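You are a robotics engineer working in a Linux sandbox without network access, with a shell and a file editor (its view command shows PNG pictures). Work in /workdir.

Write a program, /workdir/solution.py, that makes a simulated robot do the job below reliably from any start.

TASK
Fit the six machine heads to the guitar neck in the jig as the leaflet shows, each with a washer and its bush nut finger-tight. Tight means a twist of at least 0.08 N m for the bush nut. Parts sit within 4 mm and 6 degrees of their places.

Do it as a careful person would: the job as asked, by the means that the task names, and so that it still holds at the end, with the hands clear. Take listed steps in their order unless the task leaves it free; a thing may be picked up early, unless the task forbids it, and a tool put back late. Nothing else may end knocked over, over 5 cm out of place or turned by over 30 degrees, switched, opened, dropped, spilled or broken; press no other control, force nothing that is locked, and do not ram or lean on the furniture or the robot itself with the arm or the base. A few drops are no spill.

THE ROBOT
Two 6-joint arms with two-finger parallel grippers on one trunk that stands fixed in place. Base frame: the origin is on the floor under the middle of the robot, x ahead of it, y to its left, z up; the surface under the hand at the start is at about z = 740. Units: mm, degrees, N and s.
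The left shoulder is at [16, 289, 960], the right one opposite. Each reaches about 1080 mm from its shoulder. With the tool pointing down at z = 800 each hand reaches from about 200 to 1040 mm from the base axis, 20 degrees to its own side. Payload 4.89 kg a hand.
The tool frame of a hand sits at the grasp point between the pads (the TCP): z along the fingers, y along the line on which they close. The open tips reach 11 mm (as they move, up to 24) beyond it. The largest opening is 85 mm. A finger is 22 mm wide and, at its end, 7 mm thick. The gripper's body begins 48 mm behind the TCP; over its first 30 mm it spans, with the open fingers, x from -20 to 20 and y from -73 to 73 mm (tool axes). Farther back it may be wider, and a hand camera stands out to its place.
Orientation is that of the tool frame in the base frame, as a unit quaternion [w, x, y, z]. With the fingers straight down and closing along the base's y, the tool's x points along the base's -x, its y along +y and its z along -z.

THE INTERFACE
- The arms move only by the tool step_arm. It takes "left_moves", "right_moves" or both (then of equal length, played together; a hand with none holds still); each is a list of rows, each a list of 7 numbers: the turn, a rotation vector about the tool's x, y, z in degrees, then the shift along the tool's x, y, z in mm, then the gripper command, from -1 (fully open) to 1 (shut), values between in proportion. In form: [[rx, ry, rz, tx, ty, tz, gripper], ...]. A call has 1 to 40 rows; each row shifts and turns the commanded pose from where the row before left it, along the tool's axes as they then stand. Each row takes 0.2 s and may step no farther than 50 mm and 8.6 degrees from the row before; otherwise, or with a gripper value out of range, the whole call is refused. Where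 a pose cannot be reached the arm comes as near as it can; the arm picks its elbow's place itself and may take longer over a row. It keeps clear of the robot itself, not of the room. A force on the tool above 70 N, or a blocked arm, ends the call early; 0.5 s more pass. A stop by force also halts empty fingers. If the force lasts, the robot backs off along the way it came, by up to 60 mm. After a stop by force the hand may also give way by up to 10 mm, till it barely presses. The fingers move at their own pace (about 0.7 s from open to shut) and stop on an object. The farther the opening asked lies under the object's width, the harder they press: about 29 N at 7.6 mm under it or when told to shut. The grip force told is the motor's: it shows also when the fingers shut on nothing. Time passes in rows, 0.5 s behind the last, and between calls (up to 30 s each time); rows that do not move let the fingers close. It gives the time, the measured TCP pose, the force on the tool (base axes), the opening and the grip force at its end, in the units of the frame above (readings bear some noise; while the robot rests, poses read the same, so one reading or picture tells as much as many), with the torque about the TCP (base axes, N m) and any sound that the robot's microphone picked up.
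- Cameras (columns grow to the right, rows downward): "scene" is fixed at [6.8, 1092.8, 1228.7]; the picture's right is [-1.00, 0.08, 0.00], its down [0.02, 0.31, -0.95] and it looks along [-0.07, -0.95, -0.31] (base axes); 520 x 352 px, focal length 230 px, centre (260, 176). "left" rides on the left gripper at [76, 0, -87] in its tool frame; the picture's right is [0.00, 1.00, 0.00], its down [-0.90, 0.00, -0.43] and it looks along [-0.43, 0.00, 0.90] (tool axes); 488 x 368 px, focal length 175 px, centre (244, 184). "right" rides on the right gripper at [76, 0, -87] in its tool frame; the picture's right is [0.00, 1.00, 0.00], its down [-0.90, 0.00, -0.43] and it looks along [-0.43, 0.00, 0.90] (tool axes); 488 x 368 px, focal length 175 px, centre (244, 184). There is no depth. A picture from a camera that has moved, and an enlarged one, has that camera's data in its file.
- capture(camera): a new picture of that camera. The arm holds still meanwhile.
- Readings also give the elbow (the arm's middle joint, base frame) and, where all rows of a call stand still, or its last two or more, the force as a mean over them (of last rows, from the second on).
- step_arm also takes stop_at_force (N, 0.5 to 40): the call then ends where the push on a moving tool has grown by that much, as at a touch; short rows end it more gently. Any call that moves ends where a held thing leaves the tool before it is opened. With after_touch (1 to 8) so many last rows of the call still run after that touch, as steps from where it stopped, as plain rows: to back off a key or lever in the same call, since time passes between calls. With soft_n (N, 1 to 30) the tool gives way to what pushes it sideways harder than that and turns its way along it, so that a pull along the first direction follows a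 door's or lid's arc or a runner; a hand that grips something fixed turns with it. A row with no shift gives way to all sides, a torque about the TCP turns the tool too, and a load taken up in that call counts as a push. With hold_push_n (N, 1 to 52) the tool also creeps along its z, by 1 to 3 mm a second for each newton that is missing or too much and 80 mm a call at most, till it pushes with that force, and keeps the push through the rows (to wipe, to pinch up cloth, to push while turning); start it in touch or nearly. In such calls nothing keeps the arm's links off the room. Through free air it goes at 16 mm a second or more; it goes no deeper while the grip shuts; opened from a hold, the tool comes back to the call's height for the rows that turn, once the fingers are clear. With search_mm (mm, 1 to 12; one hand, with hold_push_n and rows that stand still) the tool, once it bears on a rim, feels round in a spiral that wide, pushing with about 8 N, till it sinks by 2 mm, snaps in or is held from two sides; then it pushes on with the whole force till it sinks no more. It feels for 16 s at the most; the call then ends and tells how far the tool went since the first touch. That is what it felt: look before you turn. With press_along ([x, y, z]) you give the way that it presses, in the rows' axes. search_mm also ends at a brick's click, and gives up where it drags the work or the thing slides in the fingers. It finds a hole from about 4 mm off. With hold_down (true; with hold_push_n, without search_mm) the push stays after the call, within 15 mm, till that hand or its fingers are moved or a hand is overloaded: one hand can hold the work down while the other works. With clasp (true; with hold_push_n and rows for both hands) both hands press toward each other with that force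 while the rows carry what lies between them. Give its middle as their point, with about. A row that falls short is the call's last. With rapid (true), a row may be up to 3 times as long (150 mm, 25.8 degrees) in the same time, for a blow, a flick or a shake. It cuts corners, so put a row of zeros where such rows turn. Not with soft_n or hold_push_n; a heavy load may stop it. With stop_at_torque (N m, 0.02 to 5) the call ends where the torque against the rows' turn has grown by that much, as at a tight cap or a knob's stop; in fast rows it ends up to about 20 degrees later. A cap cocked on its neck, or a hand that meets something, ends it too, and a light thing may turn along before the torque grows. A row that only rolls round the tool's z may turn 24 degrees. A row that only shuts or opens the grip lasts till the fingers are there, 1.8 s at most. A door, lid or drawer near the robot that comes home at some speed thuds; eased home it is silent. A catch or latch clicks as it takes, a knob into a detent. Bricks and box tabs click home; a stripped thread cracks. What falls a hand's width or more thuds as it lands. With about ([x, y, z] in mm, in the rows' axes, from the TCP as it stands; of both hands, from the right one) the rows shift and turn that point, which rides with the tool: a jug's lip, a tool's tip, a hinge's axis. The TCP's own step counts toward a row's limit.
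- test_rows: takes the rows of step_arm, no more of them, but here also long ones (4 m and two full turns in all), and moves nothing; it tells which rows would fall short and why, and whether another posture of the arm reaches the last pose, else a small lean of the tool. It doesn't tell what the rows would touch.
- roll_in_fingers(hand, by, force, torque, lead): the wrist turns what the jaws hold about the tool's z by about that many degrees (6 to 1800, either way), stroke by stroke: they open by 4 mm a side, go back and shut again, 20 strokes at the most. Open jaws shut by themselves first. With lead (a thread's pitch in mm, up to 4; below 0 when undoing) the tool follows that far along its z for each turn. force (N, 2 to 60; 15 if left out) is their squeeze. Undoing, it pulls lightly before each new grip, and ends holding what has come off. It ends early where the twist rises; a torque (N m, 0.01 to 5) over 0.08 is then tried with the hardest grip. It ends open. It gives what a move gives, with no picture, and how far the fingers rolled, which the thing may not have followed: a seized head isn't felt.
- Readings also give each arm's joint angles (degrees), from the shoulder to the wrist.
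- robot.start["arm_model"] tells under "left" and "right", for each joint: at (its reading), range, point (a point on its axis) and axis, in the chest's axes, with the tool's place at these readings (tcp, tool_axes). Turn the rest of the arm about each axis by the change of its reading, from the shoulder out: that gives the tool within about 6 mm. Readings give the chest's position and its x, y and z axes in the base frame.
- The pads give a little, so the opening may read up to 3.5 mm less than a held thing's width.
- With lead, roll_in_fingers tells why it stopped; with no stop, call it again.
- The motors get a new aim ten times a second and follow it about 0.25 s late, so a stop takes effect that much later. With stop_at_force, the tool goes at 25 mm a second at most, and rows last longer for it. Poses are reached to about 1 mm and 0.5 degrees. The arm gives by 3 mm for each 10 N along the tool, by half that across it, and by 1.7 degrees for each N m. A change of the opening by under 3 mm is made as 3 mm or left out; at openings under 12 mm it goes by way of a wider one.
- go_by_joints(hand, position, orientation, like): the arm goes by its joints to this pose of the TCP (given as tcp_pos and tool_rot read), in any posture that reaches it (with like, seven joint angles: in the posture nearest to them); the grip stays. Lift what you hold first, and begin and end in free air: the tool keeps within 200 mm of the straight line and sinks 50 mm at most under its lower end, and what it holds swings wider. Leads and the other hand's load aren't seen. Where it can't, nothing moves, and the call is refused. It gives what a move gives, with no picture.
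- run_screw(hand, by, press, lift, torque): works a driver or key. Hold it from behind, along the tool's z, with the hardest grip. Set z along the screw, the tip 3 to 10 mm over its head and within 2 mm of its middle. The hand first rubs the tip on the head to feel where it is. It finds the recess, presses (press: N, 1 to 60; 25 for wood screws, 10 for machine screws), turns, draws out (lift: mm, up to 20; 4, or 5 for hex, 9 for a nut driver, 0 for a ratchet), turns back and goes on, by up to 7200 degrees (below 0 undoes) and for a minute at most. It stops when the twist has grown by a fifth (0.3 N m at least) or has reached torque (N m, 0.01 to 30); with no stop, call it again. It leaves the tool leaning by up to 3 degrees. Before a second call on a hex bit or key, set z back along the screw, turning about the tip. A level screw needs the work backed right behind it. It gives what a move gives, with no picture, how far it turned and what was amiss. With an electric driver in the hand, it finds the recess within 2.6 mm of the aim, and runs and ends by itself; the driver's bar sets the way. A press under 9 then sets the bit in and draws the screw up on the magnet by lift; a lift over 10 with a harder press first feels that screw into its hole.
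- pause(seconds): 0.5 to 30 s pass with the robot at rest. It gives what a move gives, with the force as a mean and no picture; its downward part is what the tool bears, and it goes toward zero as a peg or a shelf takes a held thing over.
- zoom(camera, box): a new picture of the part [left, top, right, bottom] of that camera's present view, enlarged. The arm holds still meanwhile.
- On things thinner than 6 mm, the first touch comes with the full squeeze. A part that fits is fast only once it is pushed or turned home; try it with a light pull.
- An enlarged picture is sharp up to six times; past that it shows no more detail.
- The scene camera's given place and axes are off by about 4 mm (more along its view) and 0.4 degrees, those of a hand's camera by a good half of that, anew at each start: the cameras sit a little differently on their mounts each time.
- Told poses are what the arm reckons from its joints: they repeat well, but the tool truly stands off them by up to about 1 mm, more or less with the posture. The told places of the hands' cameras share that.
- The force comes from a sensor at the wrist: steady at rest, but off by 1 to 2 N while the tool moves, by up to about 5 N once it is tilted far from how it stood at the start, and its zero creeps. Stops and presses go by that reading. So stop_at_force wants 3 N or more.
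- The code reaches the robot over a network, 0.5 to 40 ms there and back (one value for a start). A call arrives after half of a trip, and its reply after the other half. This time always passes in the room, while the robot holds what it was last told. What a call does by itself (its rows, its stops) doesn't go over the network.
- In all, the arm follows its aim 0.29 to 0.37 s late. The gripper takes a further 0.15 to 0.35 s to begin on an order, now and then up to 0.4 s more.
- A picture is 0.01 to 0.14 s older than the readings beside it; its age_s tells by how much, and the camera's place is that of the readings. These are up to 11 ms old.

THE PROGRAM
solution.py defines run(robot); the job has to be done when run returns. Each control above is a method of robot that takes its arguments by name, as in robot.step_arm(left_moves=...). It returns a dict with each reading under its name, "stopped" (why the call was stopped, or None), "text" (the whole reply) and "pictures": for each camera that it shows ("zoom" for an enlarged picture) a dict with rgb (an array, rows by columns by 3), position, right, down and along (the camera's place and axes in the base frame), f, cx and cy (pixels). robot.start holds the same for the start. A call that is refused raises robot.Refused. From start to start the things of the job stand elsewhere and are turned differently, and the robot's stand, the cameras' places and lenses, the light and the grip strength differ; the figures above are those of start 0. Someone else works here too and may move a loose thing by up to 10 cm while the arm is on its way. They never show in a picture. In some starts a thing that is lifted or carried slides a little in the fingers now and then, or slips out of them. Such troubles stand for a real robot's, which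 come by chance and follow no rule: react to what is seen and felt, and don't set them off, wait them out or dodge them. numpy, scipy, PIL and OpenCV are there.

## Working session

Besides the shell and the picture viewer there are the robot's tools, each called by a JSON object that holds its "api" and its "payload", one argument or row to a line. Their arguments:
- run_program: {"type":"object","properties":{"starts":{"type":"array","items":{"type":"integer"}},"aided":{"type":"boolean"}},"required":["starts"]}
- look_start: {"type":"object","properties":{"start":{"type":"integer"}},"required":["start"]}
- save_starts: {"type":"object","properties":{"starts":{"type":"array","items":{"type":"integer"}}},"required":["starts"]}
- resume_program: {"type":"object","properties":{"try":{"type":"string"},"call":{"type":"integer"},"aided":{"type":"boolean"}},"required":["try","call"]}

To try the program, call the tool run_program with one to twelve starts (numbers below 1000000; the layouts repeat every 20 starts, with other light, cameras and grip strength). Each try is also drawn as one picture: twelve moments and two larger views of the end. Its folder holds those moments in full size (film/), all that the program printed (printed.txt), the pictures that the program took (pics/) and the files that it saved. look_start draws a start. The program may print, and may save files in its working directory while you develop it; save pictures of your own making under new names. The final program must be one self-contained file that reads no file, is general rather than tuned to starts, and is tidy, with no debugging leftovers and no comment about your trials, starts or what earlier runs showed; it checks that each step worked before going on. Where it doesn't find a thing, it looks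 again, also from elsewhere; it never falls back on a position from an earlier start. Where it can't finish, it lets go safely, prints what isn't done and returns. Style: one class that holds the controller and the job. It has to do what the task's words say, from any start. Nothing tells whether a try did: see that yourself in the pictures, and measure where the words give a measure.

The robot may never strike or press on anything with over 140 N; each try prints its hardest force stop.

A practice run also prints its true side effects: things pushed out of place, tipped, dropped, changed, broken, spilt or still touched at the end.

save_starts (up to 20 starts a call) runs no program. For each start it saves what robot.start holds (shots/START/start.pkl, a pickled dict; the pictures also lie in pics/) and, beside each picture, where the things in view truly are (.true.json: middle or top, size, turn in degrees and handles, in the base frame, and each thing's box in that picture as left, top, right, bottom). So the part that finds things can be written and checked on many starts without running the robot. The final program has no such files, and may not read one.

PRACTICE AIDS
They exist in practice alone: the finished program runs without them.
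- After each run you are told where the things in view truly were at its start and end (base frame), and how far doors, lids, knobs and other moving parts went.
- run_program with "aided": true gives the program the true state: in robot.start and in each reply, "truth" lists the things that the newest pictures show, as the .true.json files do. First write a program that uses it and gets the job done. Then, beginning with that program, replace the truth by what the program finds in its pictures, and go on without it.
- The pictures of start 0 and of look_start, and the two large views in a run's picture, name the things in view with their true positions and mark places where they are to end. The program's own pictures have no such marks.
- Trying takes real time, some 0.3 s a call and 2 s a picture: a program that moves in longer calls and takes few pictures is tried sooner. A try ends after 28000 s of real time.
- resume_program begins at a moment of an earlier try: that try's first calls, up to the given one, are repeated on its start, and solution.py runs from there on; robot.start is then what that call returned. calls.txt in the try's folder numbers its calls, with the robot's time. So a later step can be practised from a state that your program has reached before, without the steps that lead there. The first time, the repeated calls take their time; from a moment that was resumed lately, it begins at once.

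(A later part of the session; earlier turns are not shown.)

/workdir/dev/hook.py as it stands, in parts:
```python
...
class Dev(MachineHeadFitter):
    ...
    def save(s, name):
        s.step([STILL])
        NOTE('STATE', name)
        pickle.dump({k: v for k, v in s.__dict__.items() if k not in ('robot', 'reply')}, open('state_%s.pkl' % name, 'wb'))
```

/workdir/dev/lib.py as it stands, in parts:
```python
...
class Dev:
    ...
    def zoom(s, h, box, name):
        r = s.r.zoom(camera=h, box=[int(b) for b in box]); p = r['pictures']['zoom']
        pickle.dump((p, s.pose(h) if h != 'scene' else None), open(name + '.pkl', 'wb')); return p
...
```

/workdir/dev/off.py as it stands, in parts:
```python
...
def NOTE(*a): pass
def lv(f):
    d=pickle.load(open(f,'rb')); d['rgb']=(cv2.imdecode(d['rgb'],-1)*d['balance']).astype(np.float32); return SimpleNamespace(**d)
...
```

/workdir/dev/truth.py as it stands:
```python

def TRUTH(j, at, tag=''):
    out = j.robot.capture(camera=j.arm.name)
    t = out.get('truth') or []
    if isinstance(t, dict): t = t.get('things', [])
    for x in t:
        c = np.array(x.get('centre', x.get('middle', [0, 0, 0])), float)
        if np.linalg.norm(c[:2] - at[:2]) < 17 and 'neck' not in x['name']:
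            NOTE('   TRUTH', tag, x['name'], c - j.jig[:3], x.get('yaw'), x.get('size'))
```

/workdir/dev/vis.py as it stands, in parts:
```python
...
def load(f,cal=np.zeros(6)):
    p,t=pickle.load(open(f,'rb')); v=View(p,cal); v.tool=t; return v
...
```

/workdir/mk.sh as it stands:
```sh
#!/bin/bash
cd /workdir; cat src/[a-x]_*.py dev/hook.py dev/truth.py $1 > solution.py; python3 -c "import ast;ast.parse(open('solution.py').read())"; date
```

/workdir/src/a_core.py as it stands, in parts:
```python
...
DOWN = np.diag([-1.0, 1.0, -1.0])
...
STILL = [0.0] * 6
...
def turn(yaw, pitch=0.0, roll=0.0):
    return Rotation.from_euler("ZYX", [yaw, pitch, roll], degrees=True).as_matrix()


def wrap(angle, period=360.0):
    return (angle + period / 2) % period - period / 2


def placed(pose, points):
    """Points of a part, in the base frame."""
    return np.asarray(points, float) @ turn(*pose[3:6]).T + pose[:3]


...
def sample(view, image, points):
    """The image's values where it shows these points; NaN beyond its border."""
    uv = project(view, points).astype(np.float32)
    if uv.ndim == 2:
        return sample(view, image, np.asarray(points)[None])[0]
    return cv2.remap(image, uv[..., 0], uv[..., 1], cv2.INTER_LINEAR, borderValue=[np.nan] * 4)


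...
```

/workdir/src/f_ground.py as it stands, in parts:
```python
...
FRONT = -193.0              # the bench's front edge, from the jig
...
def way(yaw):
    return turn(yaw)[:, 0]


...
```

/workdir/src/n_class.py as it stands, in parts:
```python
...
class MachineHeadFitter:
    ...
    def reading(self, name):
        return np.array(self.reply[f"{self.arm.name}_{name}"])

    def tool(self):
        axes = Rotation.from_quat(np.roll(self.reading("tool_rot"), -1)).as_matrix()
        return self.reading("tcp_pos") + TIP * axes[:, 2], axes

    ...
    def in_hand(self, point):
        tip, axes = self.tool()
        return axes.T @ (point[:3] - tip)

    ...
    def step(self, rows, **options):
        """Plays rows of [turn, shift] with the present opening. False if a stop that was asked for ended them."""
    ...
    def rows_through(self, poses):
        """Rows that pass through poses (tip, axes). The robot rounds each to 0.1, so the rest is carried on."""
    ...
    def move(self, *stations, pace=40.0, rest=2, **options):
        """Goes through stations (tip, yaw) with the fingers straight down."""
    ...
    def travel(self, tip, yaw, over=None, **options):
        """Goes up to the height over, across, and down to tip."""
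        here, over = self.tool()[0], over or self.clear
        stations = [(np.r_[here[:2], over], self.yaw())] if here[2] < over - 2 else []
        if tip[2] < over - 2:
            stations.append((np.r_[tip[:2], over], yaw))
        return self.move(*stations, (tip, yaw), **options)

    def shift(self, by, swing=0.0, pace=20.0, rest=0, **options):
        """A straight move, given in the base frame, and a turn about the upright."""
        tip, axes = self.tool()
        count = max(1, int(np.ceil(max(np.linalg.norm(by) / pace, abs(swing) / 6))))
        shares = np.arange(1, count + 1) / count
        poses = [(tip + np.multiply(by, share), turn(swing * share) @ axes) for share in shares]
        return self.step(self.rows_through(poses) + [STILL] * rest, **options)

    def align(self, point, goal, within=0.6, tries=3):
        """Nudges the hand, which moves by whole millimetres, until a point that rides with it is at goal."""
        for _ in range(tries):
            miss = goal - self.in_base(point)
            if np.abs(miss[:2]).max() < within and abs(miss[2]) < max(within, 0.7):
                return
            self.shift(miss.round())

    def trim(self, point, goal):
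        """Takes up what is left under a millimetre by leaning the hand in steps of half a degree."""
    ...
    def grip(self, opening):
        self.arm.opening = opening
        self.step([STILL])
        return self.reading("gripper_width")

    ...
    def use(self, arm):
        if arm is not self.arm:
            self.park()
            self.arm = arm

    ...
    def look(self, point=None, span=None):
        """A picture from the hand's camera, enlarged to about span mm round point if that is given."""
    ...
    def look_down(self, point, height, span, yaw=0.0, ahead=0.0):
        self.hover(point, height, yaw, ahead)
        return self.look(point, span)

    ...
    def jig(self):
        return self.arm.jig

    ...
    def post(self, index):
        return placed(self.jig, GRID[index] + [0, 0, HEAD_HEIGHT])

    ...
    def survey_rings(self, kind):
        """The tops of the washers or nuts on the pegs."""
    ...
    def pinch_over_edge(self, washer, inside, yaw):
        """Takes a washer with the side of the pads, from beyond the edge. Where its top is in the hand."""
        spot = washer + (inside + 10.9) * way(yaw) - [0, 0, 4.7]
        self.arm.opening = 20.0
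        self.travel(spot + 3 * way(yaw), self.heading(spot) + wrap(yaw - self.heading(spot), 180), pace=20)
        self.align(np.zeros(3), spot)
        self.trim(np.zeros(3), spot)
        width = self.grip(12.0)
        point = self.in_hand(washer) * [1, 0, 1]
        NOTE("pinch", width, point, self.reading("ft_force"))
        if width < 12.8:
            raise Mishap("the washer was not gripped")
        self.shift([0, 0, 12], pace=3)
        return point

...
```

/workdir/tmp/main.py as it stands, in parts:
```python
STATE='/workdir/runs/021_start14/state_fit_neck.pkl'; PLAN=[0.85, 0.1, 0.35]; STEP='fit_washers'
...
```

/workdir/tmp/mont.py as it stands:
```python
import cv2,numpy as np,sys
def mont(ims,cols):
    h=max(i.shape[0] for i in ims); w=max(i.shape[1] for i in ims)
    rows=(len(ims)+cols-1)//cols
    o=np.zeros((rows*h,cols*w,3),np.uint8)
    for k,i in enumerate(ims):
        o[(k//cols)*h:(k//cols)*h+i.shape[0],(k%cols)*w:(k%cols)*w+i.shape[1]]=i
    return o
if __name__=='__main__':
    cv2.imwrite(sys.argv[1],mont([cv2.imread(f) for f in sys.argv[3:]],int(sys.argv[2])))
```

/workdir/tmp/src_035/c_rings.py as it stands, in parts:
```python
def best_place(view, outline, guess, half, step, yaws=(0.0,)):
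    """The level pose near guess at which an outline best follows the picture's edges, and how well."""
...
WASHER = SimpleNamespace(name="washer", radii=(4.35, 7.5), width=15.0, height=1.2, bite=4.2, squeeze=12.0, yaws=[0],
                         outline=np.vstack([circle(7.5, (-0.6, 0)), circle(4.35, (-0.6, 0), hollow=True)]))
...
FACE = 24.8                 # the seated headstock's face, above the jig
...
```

```bash
cd /workdir && cat > dev/p1.py <<'EOF'

def run(robot):
    j = Dev(robot, STATE)
    j.use(j.left)
    rings = j.survey_rings(WASHER)
    rng = np.random.default_rng(1)
    w = rings[2]
    peg = None
    side = 1
    for k in range(44):
        j.arm.opening = 23.0
        yaw = float(rng.integers(-15, 16))
        j.move((np.r_[w[:2], w[2] + 12], yaw), rest=2)
        view = j.look(w, 50)
        pose, met = best_place(view, WASHER.outline, w, (4, 4, 0), 0.3)
        before, w = w, pose[:3]
        if peg is None: peg = w.copy()
        if k: NOTE('PINCH', 'd %.2f dy %.2f open %.1f yaw %3.0f -> width %.1f %.1f force %.1f moved %.2f free %.2f' % (*res, -side * (w - before) @ way(res[3]), free), met)
        side = 1 if (w - peg) @ way(yaw) > 0 else -1
        free = abs((w - peg) @ way(yaw))
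        d = rng.uniform(-1.0, 2.2)
        opening = [14.1, 13.2, 12.0][k % 3]
        spot = w + side * (11 + d) * way(yaw) - [0, 0, 4.2]
        j.move((spot + [0, 0, 8], yaw), (spot, yaw), pace=8, rest=0)
        j.align(np.zeros(3), spot); j.trim(np.zeros(3), spot)
        p = j.in_hand(w)
        w1 = j.grip(opening)
        j.step([STILL] * 4)
        res = (abs(p[0]) - 11, p[1], opening, yaw, w1, j.reading('gripper_width'), j.reading('gripper_force'))
        j.grip(23.0)
        j.shift([0, 0, 14])
EOF
(echo; echo "STATE='/workdir/runs/021_start14/state_fit_neck.pkl'"; cat dev/p1.py) > tmp/main.py; ./mk.sh tmp/main.py
```

```text
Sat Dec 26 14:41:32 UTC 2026
```

{"api": "resume_program", "payload": {
  "try": "021_start14",
  "call": 121
}}

```text
start 14: the program crashed; ended at 535 s after 299 calls; force stops 0; side effects: mh washer3 is still touched; picture: runs/037_start14/film.png
truly, at the start (base frame, mm): guitar neck middle [809.0, -167.0, 779.0], turned -89.0 degrees; machine head middle [523.0, -106.0, 759.0], turned 90.0 degrees; washer middle [520.0, 160.0, 757.0], turned -94.0 degrees; machine head middle [530.0, -216.0, 759.0], turned 95.0 degrees; washer middle [517.0, 118.0, 757.0], turned -94.0 degrees; machine head middle [479.0, -288.0, 759.0], turned -144.0 degrees; washer middle [514.0, 76.0, 757.0], turned -94.0 degrees; machine head middle [555.0, -347.0, 759.0], turned 48.0 degrees; washer middle [511.0, 34.0, 757.0], turned -94.0 degrees; machine head middle [516.0, -453.0, 759.0], turned 68.0 degrees; washer middle [508.0, -8.0, 757.0], turned -94.0 degrees; machine head middle [494.0, -387.0, 759.0], turned 14.0 degrees; washer middle [505.0, -49.0, 757.0], turned -94.0 degrees; bush nut middle [554.0, 158.0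, 753.0], turned -94.0 degrees; bush nut middle [551.0, 116.0, 753.0], turned -94.0 degrees; bush nut middle [548.0, 74.0, 753.0], turned -94.0 degrees
truly, at the end (base frame, mm): guitar neck middle [647.0, -180.0, 777.0], turned -90.0 degrees; machine head middle [686.0, 55.0, 771.0], turned -90.0 degrees; machine head middle [607.0, 58.0, 771.0], turned 90.0 degrees; machine head middle [686.0, 98.0, 771.0], turned -90.0 degrees; washer middle [514.0, 78.0, 757.0], turned -94.0 degrees; machine head middle [607.0, 101.0, 771.0], turned 90.0 degrees; washer middle [511.0, 36.0, 757.0], turned -103.0 degrees; machine head middle [686.0, 12.0, 771.0], turned -90.0 degrees; washer middle [508.0, -6.0, 757.0], turned -94.0 degrees; machine head middle [607.0, 15.0, 771.0], turned 90.0 degrees; bush nut middle [554.0, 159.0, 753.0], turned -94.0 degrees; bush nut middle [551.0, 117.0, 753.0], turned -94.0 degrees; bush nut middle [548.0, 75.0, 753.0], turned -94.0 degrees; bush nut middle [545.0, 33.0, 753.0], turned -94.0 degrees; bush nut middle [542.0, -9.0, 753.0], turned -94.0 degrees; bush nut middle [539.0, -51.0, 753.0], turned -94.0 degrees
truly, parts that move: white parts box right back ear turns from 90 (shut) to 0 (open) degrees: 0 at the start, 0 to 0 on the way, 0 at the end; white parts box right side turns from 90 (shut) to 0 (open) degrees: -0 at the start, -0 to -0 on the way, -0 at the end; white parts box right lid wing turns from 90 (shut) to 0 (open) degrees: 0 at the start, 0 to 0 on the way, 0 at the end; white parts box lid flap turns from 90 (shut) to 0 (open) degrees: 0 at the start, 0 to 0 on the way, 0 at the end
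20 open 13.2 yaw   8 -> width 12.8 12.8 force 0.0 moved 0.88 free 0.39 0.99
[383.5 #279] PINCH d 0.82 dy 0.07 open 12.0 yaw  14 -> width 13.9 13.9 force 17.3 moved 1.02 free 0.56 0.99
[393.3 #288] PINCH d -0.63 dy 0.24 open 14.1 yaw  13 -> width 13.9 13.9 force 0.2 moved 0.97 free 0.46 0.99
[402.7 #297] PINCH d 2.22 dy 0.16 open 13.2 yaw  -7 -> width 12.8 12.8 force 0.0 moved 0.56 free 0.41 0.99
[411.3 #305] PINCH d -0.47 dy 0.08 open 12.0 yaw  -2 -> width 13.9 13.9 force 17.3 moved 0.81 free 0.15 0.99
[419.5 #313] PINCH d 0.93 dy 0.06 open 14.1 yaw   0 -> width 13.9 13.9 force 0.0 moved -0.15 free 0.68 0.99
[429.1 #322] PINCH d 1.11 dy 0.26 open 13.2 yaw  -1 -> width 13.9 13.9 force 2.0 moved 0.14 free 0.82 0.99
[438.1 #330] PINCH d 1.87 dy 0.14 open 12.0 yaw   9 -> width 13.9 13.9 force 18.4 moved 0.05 free 0.63 0.99
[447.9 #339] PINCH d 0.72 dy 0.17 open 14.1 yaw  -2 -> width 13.9 13.9 force 0.0 moved 0.07 free 0.60 0.98
[457.3 #348] PINCH d 0.09 dy -0.20 open 13.2 yaw -14 -> width 13.9 13.9 force 2.6 moved 0.84 free 0.53 0.99
[466.1 #356] PINCH d 0.99 dy 0.00 open 12.0 yaw  -4 -> width 13.9 13.9 force 18.7 moved 0.05 free 0.25 0.99
[475.1 #365] PINCH d 1.59 dy -0.14 open 14.1 yaw -14 -> width 13.9 13.9 force 0.1 moved 0.09 free 0.31 0.99
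[483.7 #373] PINCH d -0.09 dy 0.09 open 13.2 yaw  -9 -> width 13.9 13.9 force 1.7 moved 0.17 free 0.11 0.99
[492.9 #382] PINCH d 1.63 dy -0.09 open 12.0 yaw   3 -> width 12.4 12.4 force 1.6 moved 1.12 free 0.28 0.99
[501.9 #391] PINCH d 0.68 dy -0.01 open 14.1 yaw   3 -> width 13.9 13.9 force 0.0 moved 0.52 free 0.84 0.98
[510.7 #399] PINCH d 1.23 dy 0.18 open 13.2 yaw   0 -> width 13.2 13.2 force 0.1 moved 1.05 free 0.37 0.99
[521.8 #410] PINCH d 1.52 dy -0.06 open 12.0 yaw -14 -> width 12.4 12.4 force 0.2 moved 1.71 free 0.38 0.99
[531.0 #418] PINCH d 1.10 dy -0.11 open 14.1 yaw -11 -> width 14.4 14.4 force 0.1 moved 0.38 free 1.26 0.99
Traceback (most recent call last):
  File "solution.py", line 1589, in run
    w1 = j.grip(opening)
  File "solution.py", line 684, in grip
    self.step([STILL])
    ~~~~~~~~~^^^^^^^^^
  File "solution.py", line 615, in step
    raise Mishap(stopped)
<run_path>.Mishap: stopped in row 1 (left hand): the held thing left the tool; the commanded pose is now the measured one
```

```bash
cd /workdir && grep PINCH runs/037_start14/log.txt | cut -d' ' -f3- | sort -k3 -g
```

```text
PINCH d -0.63 dy 0.24 open 14.1 yaw  13 -> width 13.9 13.9 force 0.2 moved 0.97 free 0.46 0.99
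PINCH d -0.53 dy 0.08 open 13.2 yaw   0 -> width 13.9 13.9 force 3.2 moved 0.68 free 0.15 0.99
PINCH d -0.50 dy 0.04 open 13.2 yaw -12 -> width 14.4 14.4 force 2.1 moved 0.61 free 0.07 0.99
PINCH d -0.47 dy 0.08 open 12.0 yaw  -2 -> width 13.9 13.9 force 17.3 moved 0.81 free 0.15 0.99
PINCH d -0.09 dy 0.09 open 13.2 yaw  -9 -> width 13.9 13.9 force 1.7 moved 0.17 free 0.11 0.99
PINCH d 0.08 dy -0.01 open 13.2 yaw  -7 -> width 13.9 13.9 force 1.3 moved 1.21 free 0.56 0.99
PINCH d 0.09 dy -0.20 open 13.2 yaw -14 -> width 13.9 13.9 force 2.6 moved 0.84 free 0.53 0.99
PINCH d 0.18 dy -0.05 open 12.0 yaw -14 -> width 13.9 13.9 force 20.3 moved 1.11 free 0.64 0.99
PINCH d 0.22 dy 0.29 open 14.1 yaw  13 -> width 13.9 13.9 force 0.9 moved 0.06 free 0.49 0.99
PINCH d 0.25 dy -0.50 open 14.1 yaw  -5 -> width 14.4 14.4 force 0.5 moved 0.48 free 0.54 0.99
PINCH d 0.40 dy 0.16 open 12.0 yaw  -1 -> width 13.9 13.9 force 18.4 moved 0.52 free 0.80 0.99
PINCH d 0.46 dy -0.22 open 12.0 yaw  10 -> width 13.9 13.9 force 19.1 moved 0.16 free 0.60 0.99
PINCH d 0.50 dy 0.10 open 14.1 yaw  14 -> width 13.9 13.9 force 0.0 moved -0.20 free 0.45 0.99
PINCH d 0.68 dy -0.01 open 14.1 yaw   3 -> width 13.9 13.9 force 0.0 moved 0.52 free 0.84 0.98
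PINCH d 0.72 dy 0.17 open 14.1 yaw  -2 -> width 13.9 13.9 force 0.0 moved 0.07 free 0.60 0.98
PINCH d 0.74 dy 0.24 open 12.0 yaw  10 -> width 13.9 13.9 force 19.4 moved 0.20 free 0.51 0.99
PINCH d 0.82 dy 0.07 open 12.0 yaw  14 -> width 13.9 13.9 force 17.3 moved 1.02 free 0.56 0.99
PINCH d 0.93 dy 0.06 open 14.1 yaw   0 -> width 13.9 13.9 force 0.0 moved -0.15 free 0.68 0.99
PINCH d 0.95 dy 0.25 open 13.2 yaw -15 -> width 13.7 13.7 force 1.1 moved 0.62 free 0.20 0.99
PINCH d 0.99 dy 0.00 open 12.0 yaw  -4 -> width 13.9 13.9 force 18.7 moved 0.05 free 0.25 0.99
PINCH d 1.10 dy -0.11 open 14.1 yaw -11 -> width 14.4 14.4 force 0.1 moved 0.38 free 1.26 0.99
PINCH d 1.11 dy 0.26 open 13.2 yaw  -1 -> width 13.9 13.9 force 2.0 moved 0.14 free 0.82 0.99
PINCH d 1.21 dy -0.20 open 13.2 yaw   8 -> width 12.8 12.8 force 0.0 moved 0.88 free 0.39 0.99
PINCH d 1.23 dy 0.18 open 13.2 yaw   0 -> width 13.2 13.2 force 0.1 moved 1.05 free 0.37 0.99
PINCH d 1.29 dy -0.02 open 14.1 yaw -13 -> width 13.9 13.9 force 0.0 moved 0.24 free 0.43 0.99
PINCH d 1.29 dy -0.03 open 13.2 yaw  -9 -> width 13.2 13.2 force 0.1 moved 0.76 free 0.05 0.99
PINCH d 1.44 dy -0.06 open 12.0 yaw  10 -> width 13.9 13.9 force 16.7 moved -0.25 free 0.46 0.99
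PINCH d 1.52 dy -0.06 open 12.0 yaw -14 -> width 12.4 12.4 force 0.2 moved 1.71 free 0.38 0.99
PINCH d 1.59 dy -0.14 open 14.1 yaw -14 -> width 13.9 13.9 force 0.1 moved 0.09 free 0.31 0.99
PINCH d 1.63 dy -0.09 open 12.0 yaw   3 -> width 12.4 12.4 force 1.6 moved 1.12 free 0.28 0.99
PINCH d 1.87 dy 0.14 open 12.0 yaw   9 -> width 13.9 13.9 force 18.4 moved 0.05 free 0.63 0.99
PINCH d 1.91 dy -0.02 open 14.1 yaw  -1 -> width 13.7 13.7 force 0.0 moved -0.15 free 0.00 0.99
PINCH d 2.22 dy 0.16 open 13.2 yaw  -7 -> width 12.8 12.8 force 0.0 moved 0.56 free 0.41 0.99
PINCH d 2.72 dy 0.46 open 14.1 yaw  -7 -> width 13.9 13.9 force 0.0 moved -0.07 free 0.43 0.99
```

```bash
cd /workdir && python3 - <<'EOF'
import pickle,glob,json
import numpy as np
from PIL import Image
np.set_printoptions(precision=1,suppress=True)
for d in sorted(glob.glob('runs/02[01]_*')):
    try:
        s=pickle.load(open(d+'/state_fit_neck.pkl','rb')); print(d, s['left'].jig[:4], [l.split()[1] for l in open(d+'/log.txt') if 'STATE' in l])
    except Exception as e: print(d,'-')
ims=[Image.open(glob.glob(f'shots/{i}/pics/*scene*.png')[0]).convert('RGB').crop((0,100,300,352)) for i in range(20)]
m=Image.new('RGB',(1500,252*4))
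for i,im in enumerate(ims): m.paste(im,(300*(i%5),252*(i//5)))
m.save('tmp/scenes.png')
EOF
```

```text
runs/020_start1 -
runs/020_start2 -
runs/020_start4 -
runs/020_start5 -
runs/020_start6 -
runs/020_start7 -
runs/021_start10 [596.7   7.  751.9   0.1] ['#31]', '#107]', '#126]', '#241]', '#495]']
runs/021_start11 [647.  206.6 752.1   0. ] ['#31]', '#107]', '#127]']
runs/021_start12 [597.3  56.9 752.    0.1] ['#31]', '#107]', '#128]', '#234]', '#510]']
runs/021_start13 [547.1 206.5 751.9   0.1] ['#31]', '#120]', '#140]', '#250]', '#514]']
runs/021_start14 [646.9  56.7 751.9   0.1] ['#31]', '#102]', '#121]']
runs/021_start8 [647.5 155.9 752.9  -0. ] ['#31]', '#121]', '#148]', '#254]', '#518]']
```

View /workdir/tmp/scenes.png

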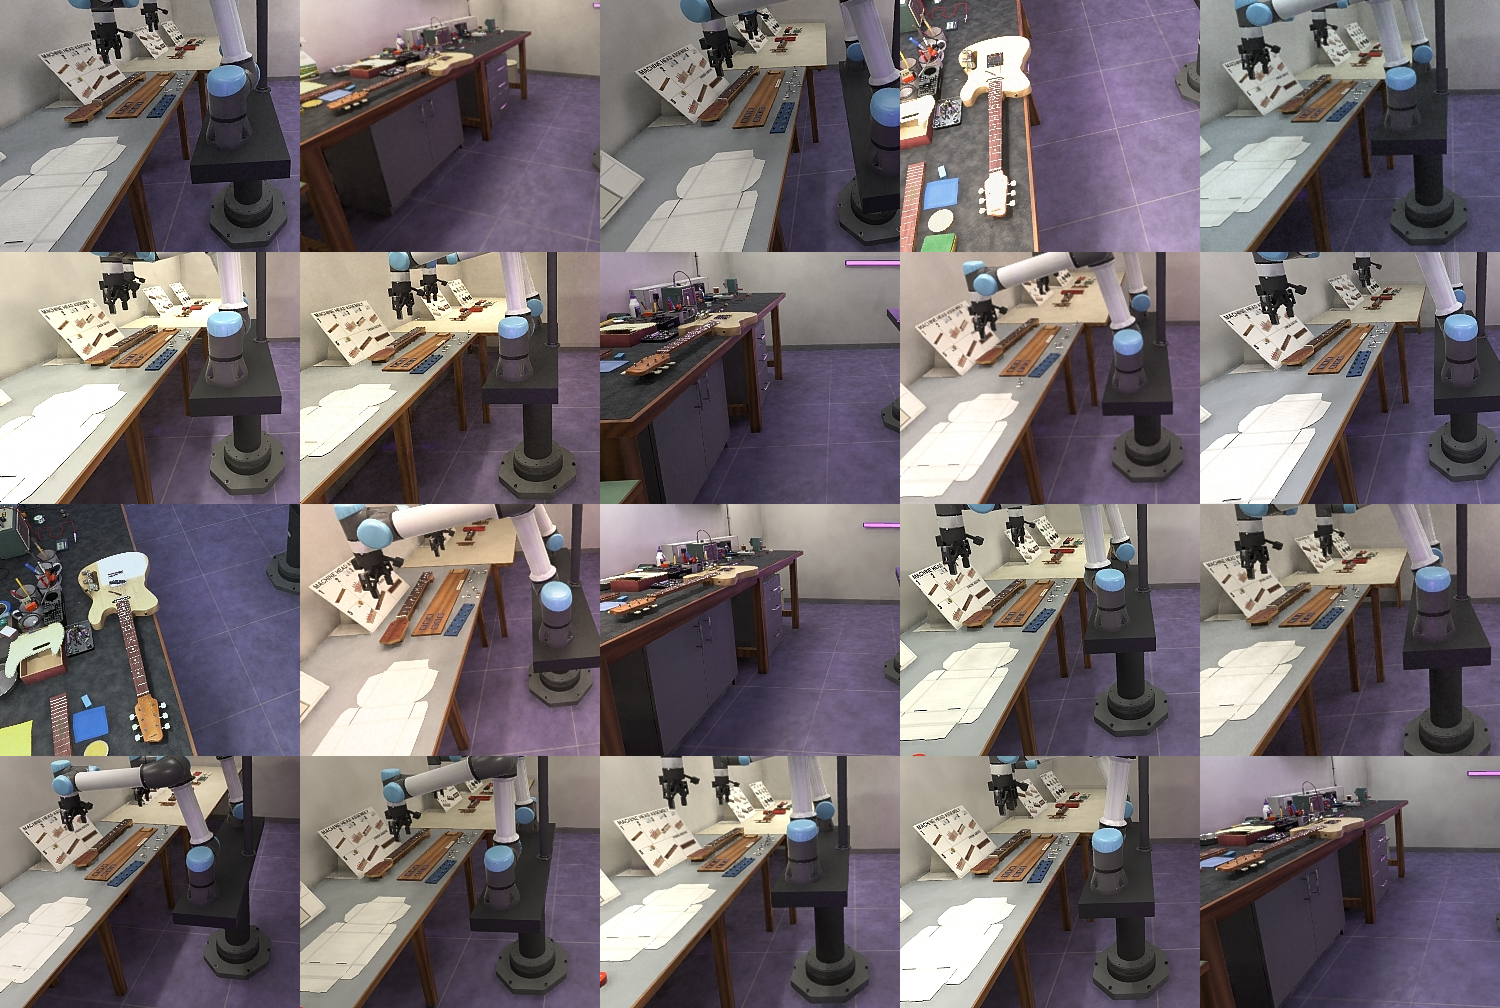

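```bash
cd /workdir && cat > dev/p2.py <<'EOF'

def leaning(out, lean):
    return turn(out, lean) @ turn(-90) @ DOWN

def goto(j, tip, axes, pace=20, rest=1, **o):
    t, a = j.tool()
    rv = Rotation.from_matrix(axes @ a.T).as_rotvec()
    n = int(np.ceil(max(np.linalg.norm(tip - t) / pace, np.degrees(np.linalg.norm(rv)) / 6, 1e-3)))
    return j.step(j.rows_through([(t + (tip - t) * i / n, Rotation.from_rotvec(rv * i / n).as_matrix() @ a) for i in range(1, n + 1)]) + [STILL] * rest, **o)

def tr(j, near):
    out = j.robot.capture(camera=j.arm.name)
    t = out.get('truth') or []
    if isinstance(t, dict): t = t.get('things', [])
    c = [(np.array(x.get('centre', x.get('middle')), float), x.get('tilt')) for x in t if 'washer' in x['name']]
    if not c: return None
    c = min(c, key=lambda p: np.linalg.norm(p[0][:2] - near[:2]))
    return c[0] - j.jig[:3], c[1]

def run(robot):
    j = Dev(robot, STATE)
    j.use(j.left)
    j.arm.opening = 10.0
    j.travel(placed(j.jig, (FRONT, -120, 60)), 90)
    for lean in (60, 68, 75):
        for y in (-250, -100, 0, 100, 200, 260, 320, 400):
            tip = np.array([j.jig[0] + FRONT, y, j.bench + 5])
            rows = j.rows_through([(tip + [0, 0, 60], leaning(180, 0)), (tip + [0, 0, 60], leaning(180, lean)), (tip, leaning(180, lean))])
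            out = robot.test_rows(left_moves=[[*map(float, r), 0.7] for r in rows])
            NOTE('FRONT', lean, y, out['text'][:230].replace('\n', ' '))
    # feel the front edge and the headstock's tip
    for at, out, z in (((FRONT, -150), 180, -12), ((0, 75), 90, FACE), ((12, 72), 90, FACE)):
        spot = placed(j.jig, (*at, z))
        j.arm.opening = 0.0
        view = j.look_down(spot, j.clear, 60)
        j.travel(spot + 19 * way(out) - [0, 0, 4], wrap(out, 180))
        j.shift(-16 * way(out), pace=0.7, stop_at_force=3)
        j.step([STILL] * 3)
        NOTE('FELT', j.tool()[0] - 11 * way(out) - j.jig[:3], j.reading('ft_force'))
        j.shift(5 * way(out))
    j.arm.opening = 10.0
    j.travel(placed(j.jig, (0, 60, 60)), 0)
    for lean in (60, 68, 75, 80):
        for x in (-26, 26):
            tip = placed(j.jig, (x, 47, 38))
            rows = j.rows_through([(tip + [0, 0, 30], leaning(90, lean)), (tip, leaning(90, lean))])
            out = robot.test_rows(left_moves=[[*map(float, r), 0.7] for r in rows])
            NOTE('HOOK', lean, x, out['text'][:230].replace('\n', ' '))
    goto(j, placed(j.jig, (-26, 55, 48)), leaning(90, 75), rest=3)
    j.robot.zoom(camera='scene', box=[60, 130, 230, 245])
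    j.look(j.post(3), 60)
EOF
(echo; echo "STATE='/workdir/runs/021_start13/state_fit_neck.pkl'"; cat dev/p2.py) > tmp/main.py; ./mk.sh tmp/main.py
```

```text
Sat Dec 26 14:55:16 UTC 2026
```

{"api": "resume_program", "payload": {
  "try": "021_start13",
  "call": 140
}}

```text
start 13: the program ran to its end; ended at 299 s after 55 calls; force stops 0; side effects: none; picture: runs/038_start13/film.png
truly, at the start (base frame, mm): guitar neck middle [685.0, 15.0, 779.0], turned -92.0 degrees; machine head middle [440.0, -31.0, 759.0], turned -147.0 degrees; washer middle [417.0, 337.0, 757.0], turned -98.0 degrees; washer middle [412.0, 295.0, 757.0], turned -98.0 degrees; machine head middle [429.0, -90.0, 759.0], turned 94.0 degrees; washer middle [406.0, 254.0, 757.0], turned -98.0 degrees; machine head middle [430.0, -195.0, 759.0], turned 84.0 degrees; washer middle [401.0, 212.0, 757.0], turned -98.0 degrees; machine head middle [435.0, -263.0, 759.0], turned 119.0 degrees; washer middle [395.0, 170.0, 757.0], turned -98.0 degrees; machine head middle [411.0, -343.0, 759.0], turned 40.0 degrees; washer middle [390.0, 129.0, 757.0], turned -98.0 degrees; bush nut middle [451.0, 333.0, 753.0], turned -98.0 degrees; bush nut middle [446.0, 291.0, 753.0], turned -98.0 degrees; bush nut middle [440.0, 249.0, 753.0], turned -98.0 degrees; bush nut middle [434.0, 208.0, 753.0], turned -98.0 degrees
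truly, at the end (base frame, mm): guitar neck middle [547.0, -31.0, 777.0], turned -90.0 degrees; washer middle [417.0, 337.0, 757.0], turned -98.0 degrees; machine head middle [586.0, 162.0, 771.0], turned -90.0 degrees; washer middle [412.0, 295.0, 757.0], turned -98.0 degrees; machine head middle [508.0, 251.0, 771.0], turned 90.0 degrees; washer middle [406.0, 254.0, 757.0], turned -98.0 degrees; machine head middle [508.0, 208.0, 771.0], turned 90.0 degrees; washer middle [401.0, 212.0, 757.0], turned -98.0 degrees; washer middle [395.0, 170.0, 757.0], turned -98.0 degrees; machine head middle [586.0, 205.0, 771.0], turned -90.0 degrees; washer middle [390.0, 129.0, 757.0], turned -98.0 degrees; bush nut middle [451.0, 333.0, 753.0], turned -98.0 degrees; bush nut middle [446.0, 291.0, 753.0], turned -98.0 degrees; bush nut middle [440.0, 249.0, 753.0], turned -98.0 degrees; bush nut middle [434.0, 208.0, 753.0], turned -98.0 degrees; bush nut middle [429.0, 166.0, 753.0], turned -98.0 degrees
he robot's body; short by 24.0 mm and 60.0 degrees; no clear posture reaches the last pose from here)
[251.1 #141] FRONT 75 -250 left hand would fall short: row 2, 3 (row 2: the arm would meet the other arm; short by 20.0 mm and 50.0 degrees; no clear posture reaches the last pose from here)
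[251.1 #141] FRONT 75 -100 left hand would fall short: row 2, 3 (row 2: the arm would meet the robot's body; short by 4.0 mm and 11.0 degrees; no clear posture reaches the last pose from here; it does with the tool turned by [0.0, 30.0, 0.0] degrees about t
[251.1 #141] FRONT 75 0 left hand would fall short: row 2, 3 (row 2: the arm would meet the robot's body; short by 5.0 mm and 12.0 degrees; no clear posture reaches the last pose from here; it does with the tool turned by [0.0, 30.0, 0.0] degrees about t
[251.1 #141] FRONT 75 100 left hand would fall short: row 2, 3 (row 2: the arm would meet the robot's body; short by 6.0 mm and 15.0 degrees; no clear posture reaches the last pose from here; it does with the tool turned by [0.0, 30.0, 0.0] degrees about t
[251.1 #141] FRONT 75 200 left hand would fall short: row 2, 3 (row 2: the arm would meet the robot's body; short by 18.0 mm and 45.0 degrees; no clear posture reaches the last pose from here; it does with the tool turned by [0.0, 15.0, 0.0] degrees about 
[251.1 #141] FRONT 75 260 left hand would fall short: row 2, 3 (row 2: the arm would meet the robot's body; short by 22.0 mm and 57.0 degrees; no clear posture reaches the last pose from here)
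[251.1 #141] FRONT 75 320 left hand would fall short: row 2, 3 (row 2: the arm would meet the robot's body; short by 25.0 mm and 63.0 degrees; no clear posture reaches the last pose from here; it does with the tool turned by [5.0, 21.0, 21.0] degrees about
[251.1 #141] FRONT 75 400 left hand would fall short: row 2, 3 (row 2: the arm would meet the robot's body; short by 26.0 mm and 66.0 degrees; no clear posture reaches the last pose from here)
[262.2 #146] FELT [-194.99 -150.45  -15.9 ] [-0.6  0.1 -0.2]
[276.0 #152] FELT [ 0.28 75.25 20.6 ] [0.  0.5 0. ]
[289.7 #158] FELT [12.61 72.58 20.5 ] [0.4 0.9 0.4]
[294.5 #160] HOOK 60 -26 every row is in reach
[294.5 #160] HOOK 60 26 every row is in reach
[294.5 #160] HOOK 68 -26 every row is in reach
[294.5 #160] HOOK 68 26 every row is in reach
[294.5 #160] HOOK 75 -26 every row is in reach
[294.5 #160] HOOK 75 26 every row is in reach
[294.5 #160] HOOK 80 -26 every row is in reach
[294.5 #160] HOOK 80 26 every row is in reach
```

```bash
cd /workdir && grep FRONT runs/038_start13/log.txt | cut -d' ' -f3- | cut -c1-210 | head -16; ls runs/038_start13 runs/038_start13/pics; cat dev/sheet.py; python3 dev/sheet.py tmp/a.png 2 1 runs/038_start13/v*.pkl
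```

```text
FRONT 60 -250 left hand would fall short: row 2, 3 (row 2: the arm would meet the other arm; short by 14.0 mm and 35.0 degrees; no clear posture reaches the last pose from here; it does with the tool turned by 
FRONT 60 -100 left hand would fall short: row 3 (row 3: the arm would meet the robot's body; short by 34.0 mm and 0.0 degrees; no clear posture reaches the last pose from here; it does with the tool turned by [
FRONT 60 0 left hand would fall short: row 3 (row 3: the arm would meet the robot's body; short by 44.0 mm and 0.0 degrees; no clear posture reaches the last pose from here; it does with the tool turned by [0.0
FRONT 60 100 left hand would fall short: row 3 (row 3: the arm would meet the robot's body; short by 59.0 mm and 0.0 degrees; no clear posture reaches the last pose from here; it does with the tool turned by [0
FRONT 60 200 left hand would fall short: row 2, 3 (row 2: the arm would meet the robot's body; short by 12.0 mm and 31.0 degrees; another posture of the arm reaches the last pose)
FRONT 60 260 left hand would fall short: row 2, 3 (row 2: the arm would meet the robot's body; short by 17.0 mm and 42.0 degrees; no clear posture reaches the last pose from here; it does with the tool turned b
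FRONT 60 320 left hand would fall short: row 2, 3 (row 2: the arm would meet the robot's body; short by 20.0 mm and 48.0 degrees; no clear posture reaches the last pose from here)
FRONT 60 400 left hand would fall short: row 2, 3 (row 2: the arm would meet the robot's body; short by 21.0 mm and 52.0 degrees; no clear posture reaches the last pose from here)
FRONT 68 -250 left hand would fall short: row 2, 3 (row 2: the arm would meet the other arm; short by 17.0 mm and 43.0 degrees; no clear posture reaches the last pose from here)
FRONT 68 -100 left hand would fall short: row 2, 3 (row 2: the arm would meet the robot's body; short by 1.0 mm and 4.0 degrees; no clear posture reaches the last pose from here; it does with the tool turned by
FRONT 68 0 left hand would fall short: row 2, 3 (row 2: the arm would meet the robot's body; short by 2.0 mm and 5.0 degrees; no clear posture reaches the last pose from here; it does with the tool turned by [0
FRONT 68 100 left hand would fall short: row 2, 3 (row 2: the arm would meet the robot's body; short by 3.0 mm and 8.0 degrees; no clear posture reaches the last pose from here; it does with the tool turned by 
FRONT 68 200 left hand would fall short: row 2, 3 (row 2: the arm would meet the robot's body; short by 15.0 mm and 38.0 degrees; no clear posture reaches the last pose from here; it does with the tool turned b
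FRONT 68 260 left hand would fall short: row 2, 3 (row 2: the arm would meet the robot's body; short by 20.0 mm and 49.0 degrees; no clear posture reaches the last pose from here; it does with the tool turned b
FRONT 68 320 left hand would fall short: row 2, 3 (row 2: the arm would meet the robot's body; short by 23.0 mm and 56.0 degrees; no clear posture reaches the last pose from here)
FRONT 68 400 left hand would fall short: row 2, 3 (row 2: the arm would meet the robot's body; short by 24.0 mm and 60.0 degrees; no clear posture reaches the last pose from here)
runs/038_start13:
calls.txt
film
film.png
log.txt
pics
printed.txt
solution.py
v143_run.pkl
v149_run.pkl
v155_run.pkl
v163_run.pkl

runs/038_start13/pics:
199_zoom.json
199_zoom.png
205_zoom.json
205_zoom.png
212_zoom.json
212_zoom.png
228_zoom.json
228_zoom.png
229_zoom.json
229_zoom.png
exec(open('/workdir/dev/off.py').read())
out,cols,sc=sys.argv[1],int(sys.argv[2]),float(sys.argv[3])
ims=[]
for f in sys.argv[4:]:
    v=lv(f); v.rgb=cv2.resize(v.rgb,None,fx=sc,fy=sc,interpolation=cv2.INTER_AREA); ims.append(u8(v,f.split('/')[-2][:3]+' '+os.path.basename(f)[:-4]))
cv2.imwrite(out,mont(ims,cols))
```

View /workdir/tmp/a.png

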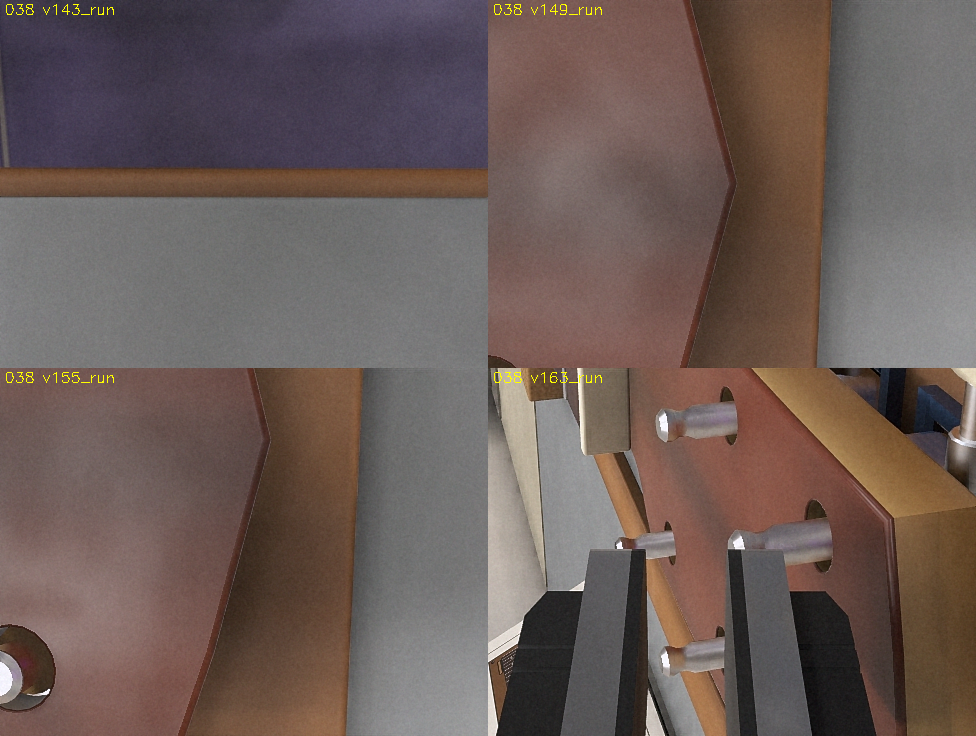

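```bash
cd /workdir && python3 - <<'EOF'
s=open('dev/p2.py').read()
lib=s[:s.index('def run(robot)')]
open('dev/plib.py','w').write(lib)
open('dev/p3.py','w').write(lib+'''
def run(robot):
    j = Dev(robot, STATE)
    j.use(j.left)
    j.arm.opening = 10.0
    j.travel(placed(j.jig, (FRONT, -120, 60)), 0)
    for lean in (55, 65, 75):
        for out in (95, 105, 120, 135, 225, 240, 255):
            line = ''
            for y in (-200, -100, 0, 100, 200, 300, 400):
                tip = np.array([j.jig[0] + FRONT - 8, y, j.bench + 4])
                rows = j.rows_through([(tip + [0, 0, 60], leaning(out, 0)), (tip + [0, 0, 60], leaning(out, lean)), (tip, leaning(out, lean))])
                t = robot.test_rows(left_moves=[[*map(float, r), 0.7] for r in rows])['text']
                line += ' ok  ' if 'every row' in t else ' body' if 'body' in t else ' arm ' if 'other arm' in t else ' ??? '
            NOTE('FRONT', lean, out, line)
''')
exec(open('dev/off.py').read())
v=lv('runs/038_start13/v143_run.pkl')
pts=placed(v.jig,[(x,-150,-12) for x in np.arange(-200,-186,0.5)])
for p,c in zip(pts,sample(v,v.rgb,pts)): print((p-v.jig[:3])[0].round(1),c.round())
EOF
(echo; echo "STATE='/workdir/runs/021_start13/state_fit_neck.pkl'"; cat dev/p3.py) > tmp/main.py; ./mk.sh tmp/main.py
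```

```text
-199.8 [65. 58. 77.]
-199.3 [67. 59. 79.]
-198.8 [68. 59. 78.]
-198.3 [69. 60. 78.]
-197.8 [70. 61. 79.]
-197.3 [68. 60. 80.]
-196.8 [69. 61. 79.]
-196.3 [65. 58. 78.]
-195.8 [67. 58. 76.]
-195.3 [63. 54. 72.]
-194.8 [93. 62. 44.]
-194.3 [109.  74.  47.]
-193.8 [117.  83.  60.]
-193.3 [114.  85.  63.]
-192.8 [103.  75.  55.]
-192.3 [102.  74.  56.]
-191.8 [98. 71. 55.]
-191.3 [85. 67. 51.]
-190.8 [107. 106. 107.]
-190.3 [109. 110. 110.]
-189.8 [108. 108. 106.]
-189.3 [113. 111. 111.]
-188.8 [110. 112. 112.]
-188.3 [111. 111. 114.]
-187.8 [111. 109. 109.]
-187.3 [107. 109. 108.]
-186.8 [110. 110. 111.]
-186.3 [112. 111. 110.]
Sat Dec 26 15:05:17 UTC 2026
```

{"api": "resume_program", "payload": {
  "try": "021_start13",
  "call": 140
}}

```text
start 13: the program ran to its end; ended at 255 s after 148 calls; force stops 0; side effects: none; picture: runs/039_start13/film.png
truly, at the start (base frame, mm): guitar neck middle [685.0, 15.0, 779.0], turned -92.0 degrees; machine head middle [440.0, -31.0, 759.0], turned -147.0 degrees; washer middle [417.0, 337.0, 757.0], turned -98.0 degrees; washer middle [412.0, 295.0, 757.0], turned -98.0 degrees; machine head middle [429.0, -90.0, 759.0], turned 94.0 degrees; washer middle [406.0, 254.0, 757.0], turned -98.0 degrees; machine head middle [430.0, -195.0, 759.0], turned 84.0 degrees; washer middle [401.0, 212.0, 757.0], turned -98.0 degrees; machine head middle [435.0, -263.0, 759.0], turned 119.0 degrees; washer middle [395.0, 170.0, 757.0], turned -98.0 degrees; machine head middle [411.0, -343.0, 759.0], turned 40.0 degrees; washer middle [390.0, 129.0, 757.0], turned -98.0 degrees; bush nut middle [451.0, 333.0, 753.0], turned -98.0 degrees; bush nut middle [446.0, 291.0, 753.0], turned -98.0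 degrees; bush nut middle [440.0, 249.0, 753.0], turned -98.0 degrees; bush nut middle [434.0, 208.0, 753.0], turned -98.0 degrees
truly, at the end (base frame, mm): guitar neck middle [547.0, -30.0, 777.0], turned -90.0 degrees; peg board middle [420.0, 231.0, 749.0], turned -98.0 degrees; neck stand middle [684.0, 7.0, 753.0], turned -92.0 degrees; white parts box lid flap middle [552.0, 465.0, 741.0], turned to 0.0 degrees (shut 90.0, open 0.0)
truly, parts that move: white parts box lid flap turns from 90 (shut) to 0 (open) degrees: 0 at the start, 0 to 0 on the way, 0 at the end
[252.3 #141] FRONT 55 95  ok   ok   ok   ok   body ok   ok  
[252.3 #141] FRONT 55 105  ok   ok   ok   body body body ok  
[252.3 #141] FRONT 55 120  body body body body body body body
[252.3 #141] FRONT 55 135  body body body body body body body
[252.3 #141] FRONT 55 225  ???  ???  ???  ???  ???  ok   body
[252.3 #141] FRONT 55 240  ???  ???  ???  ???  ???  ???  body
[252.3 #141] FRONT 55 255  ???  ???  ???  ???  ???  ???  ??? 
[252.3 #141] FRONT 65 95  ok   ok   ok   body body ok   ok  
[252.3 #141] FRONT 65 105  ok   ok   body body body body ok  
[252.3 #141] FRONT 65 120  body body body body body body body
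[252.3 #141] FRONT 65 135  body body body body body body body
[252.3 #141] FRONT 65 225  ???  ???  ???  ???  ???  body body
[252.3 #141] FRONT 65 240  ???  ???  ???  ???  ???  ???  body
[252.3 #141] FRONT 65 255  ???  ???  ???  ???  ???  ???  ??? 
[252.3 #141] FRONT 75 95  ok   ok   ok   body body ok   ok  
[252.3 #141] FRONT 75 105  ok   ok   body body body body ok  
[252.3 #141] FRONT 75 120  body body body body body body body
[252.3 #141] FRONT 75 135  body body body body body body body
[252.3 #141] FRONT 75 225  ???  ???  ???  ???  ???  ???  body
[252.3 #141] FRONT 75 240  ???  ???  ???  ???  ???  ???  body
[252.3 #141] FRONT 75 255  ???  ???  ???  ???  ???  ???  ???
```

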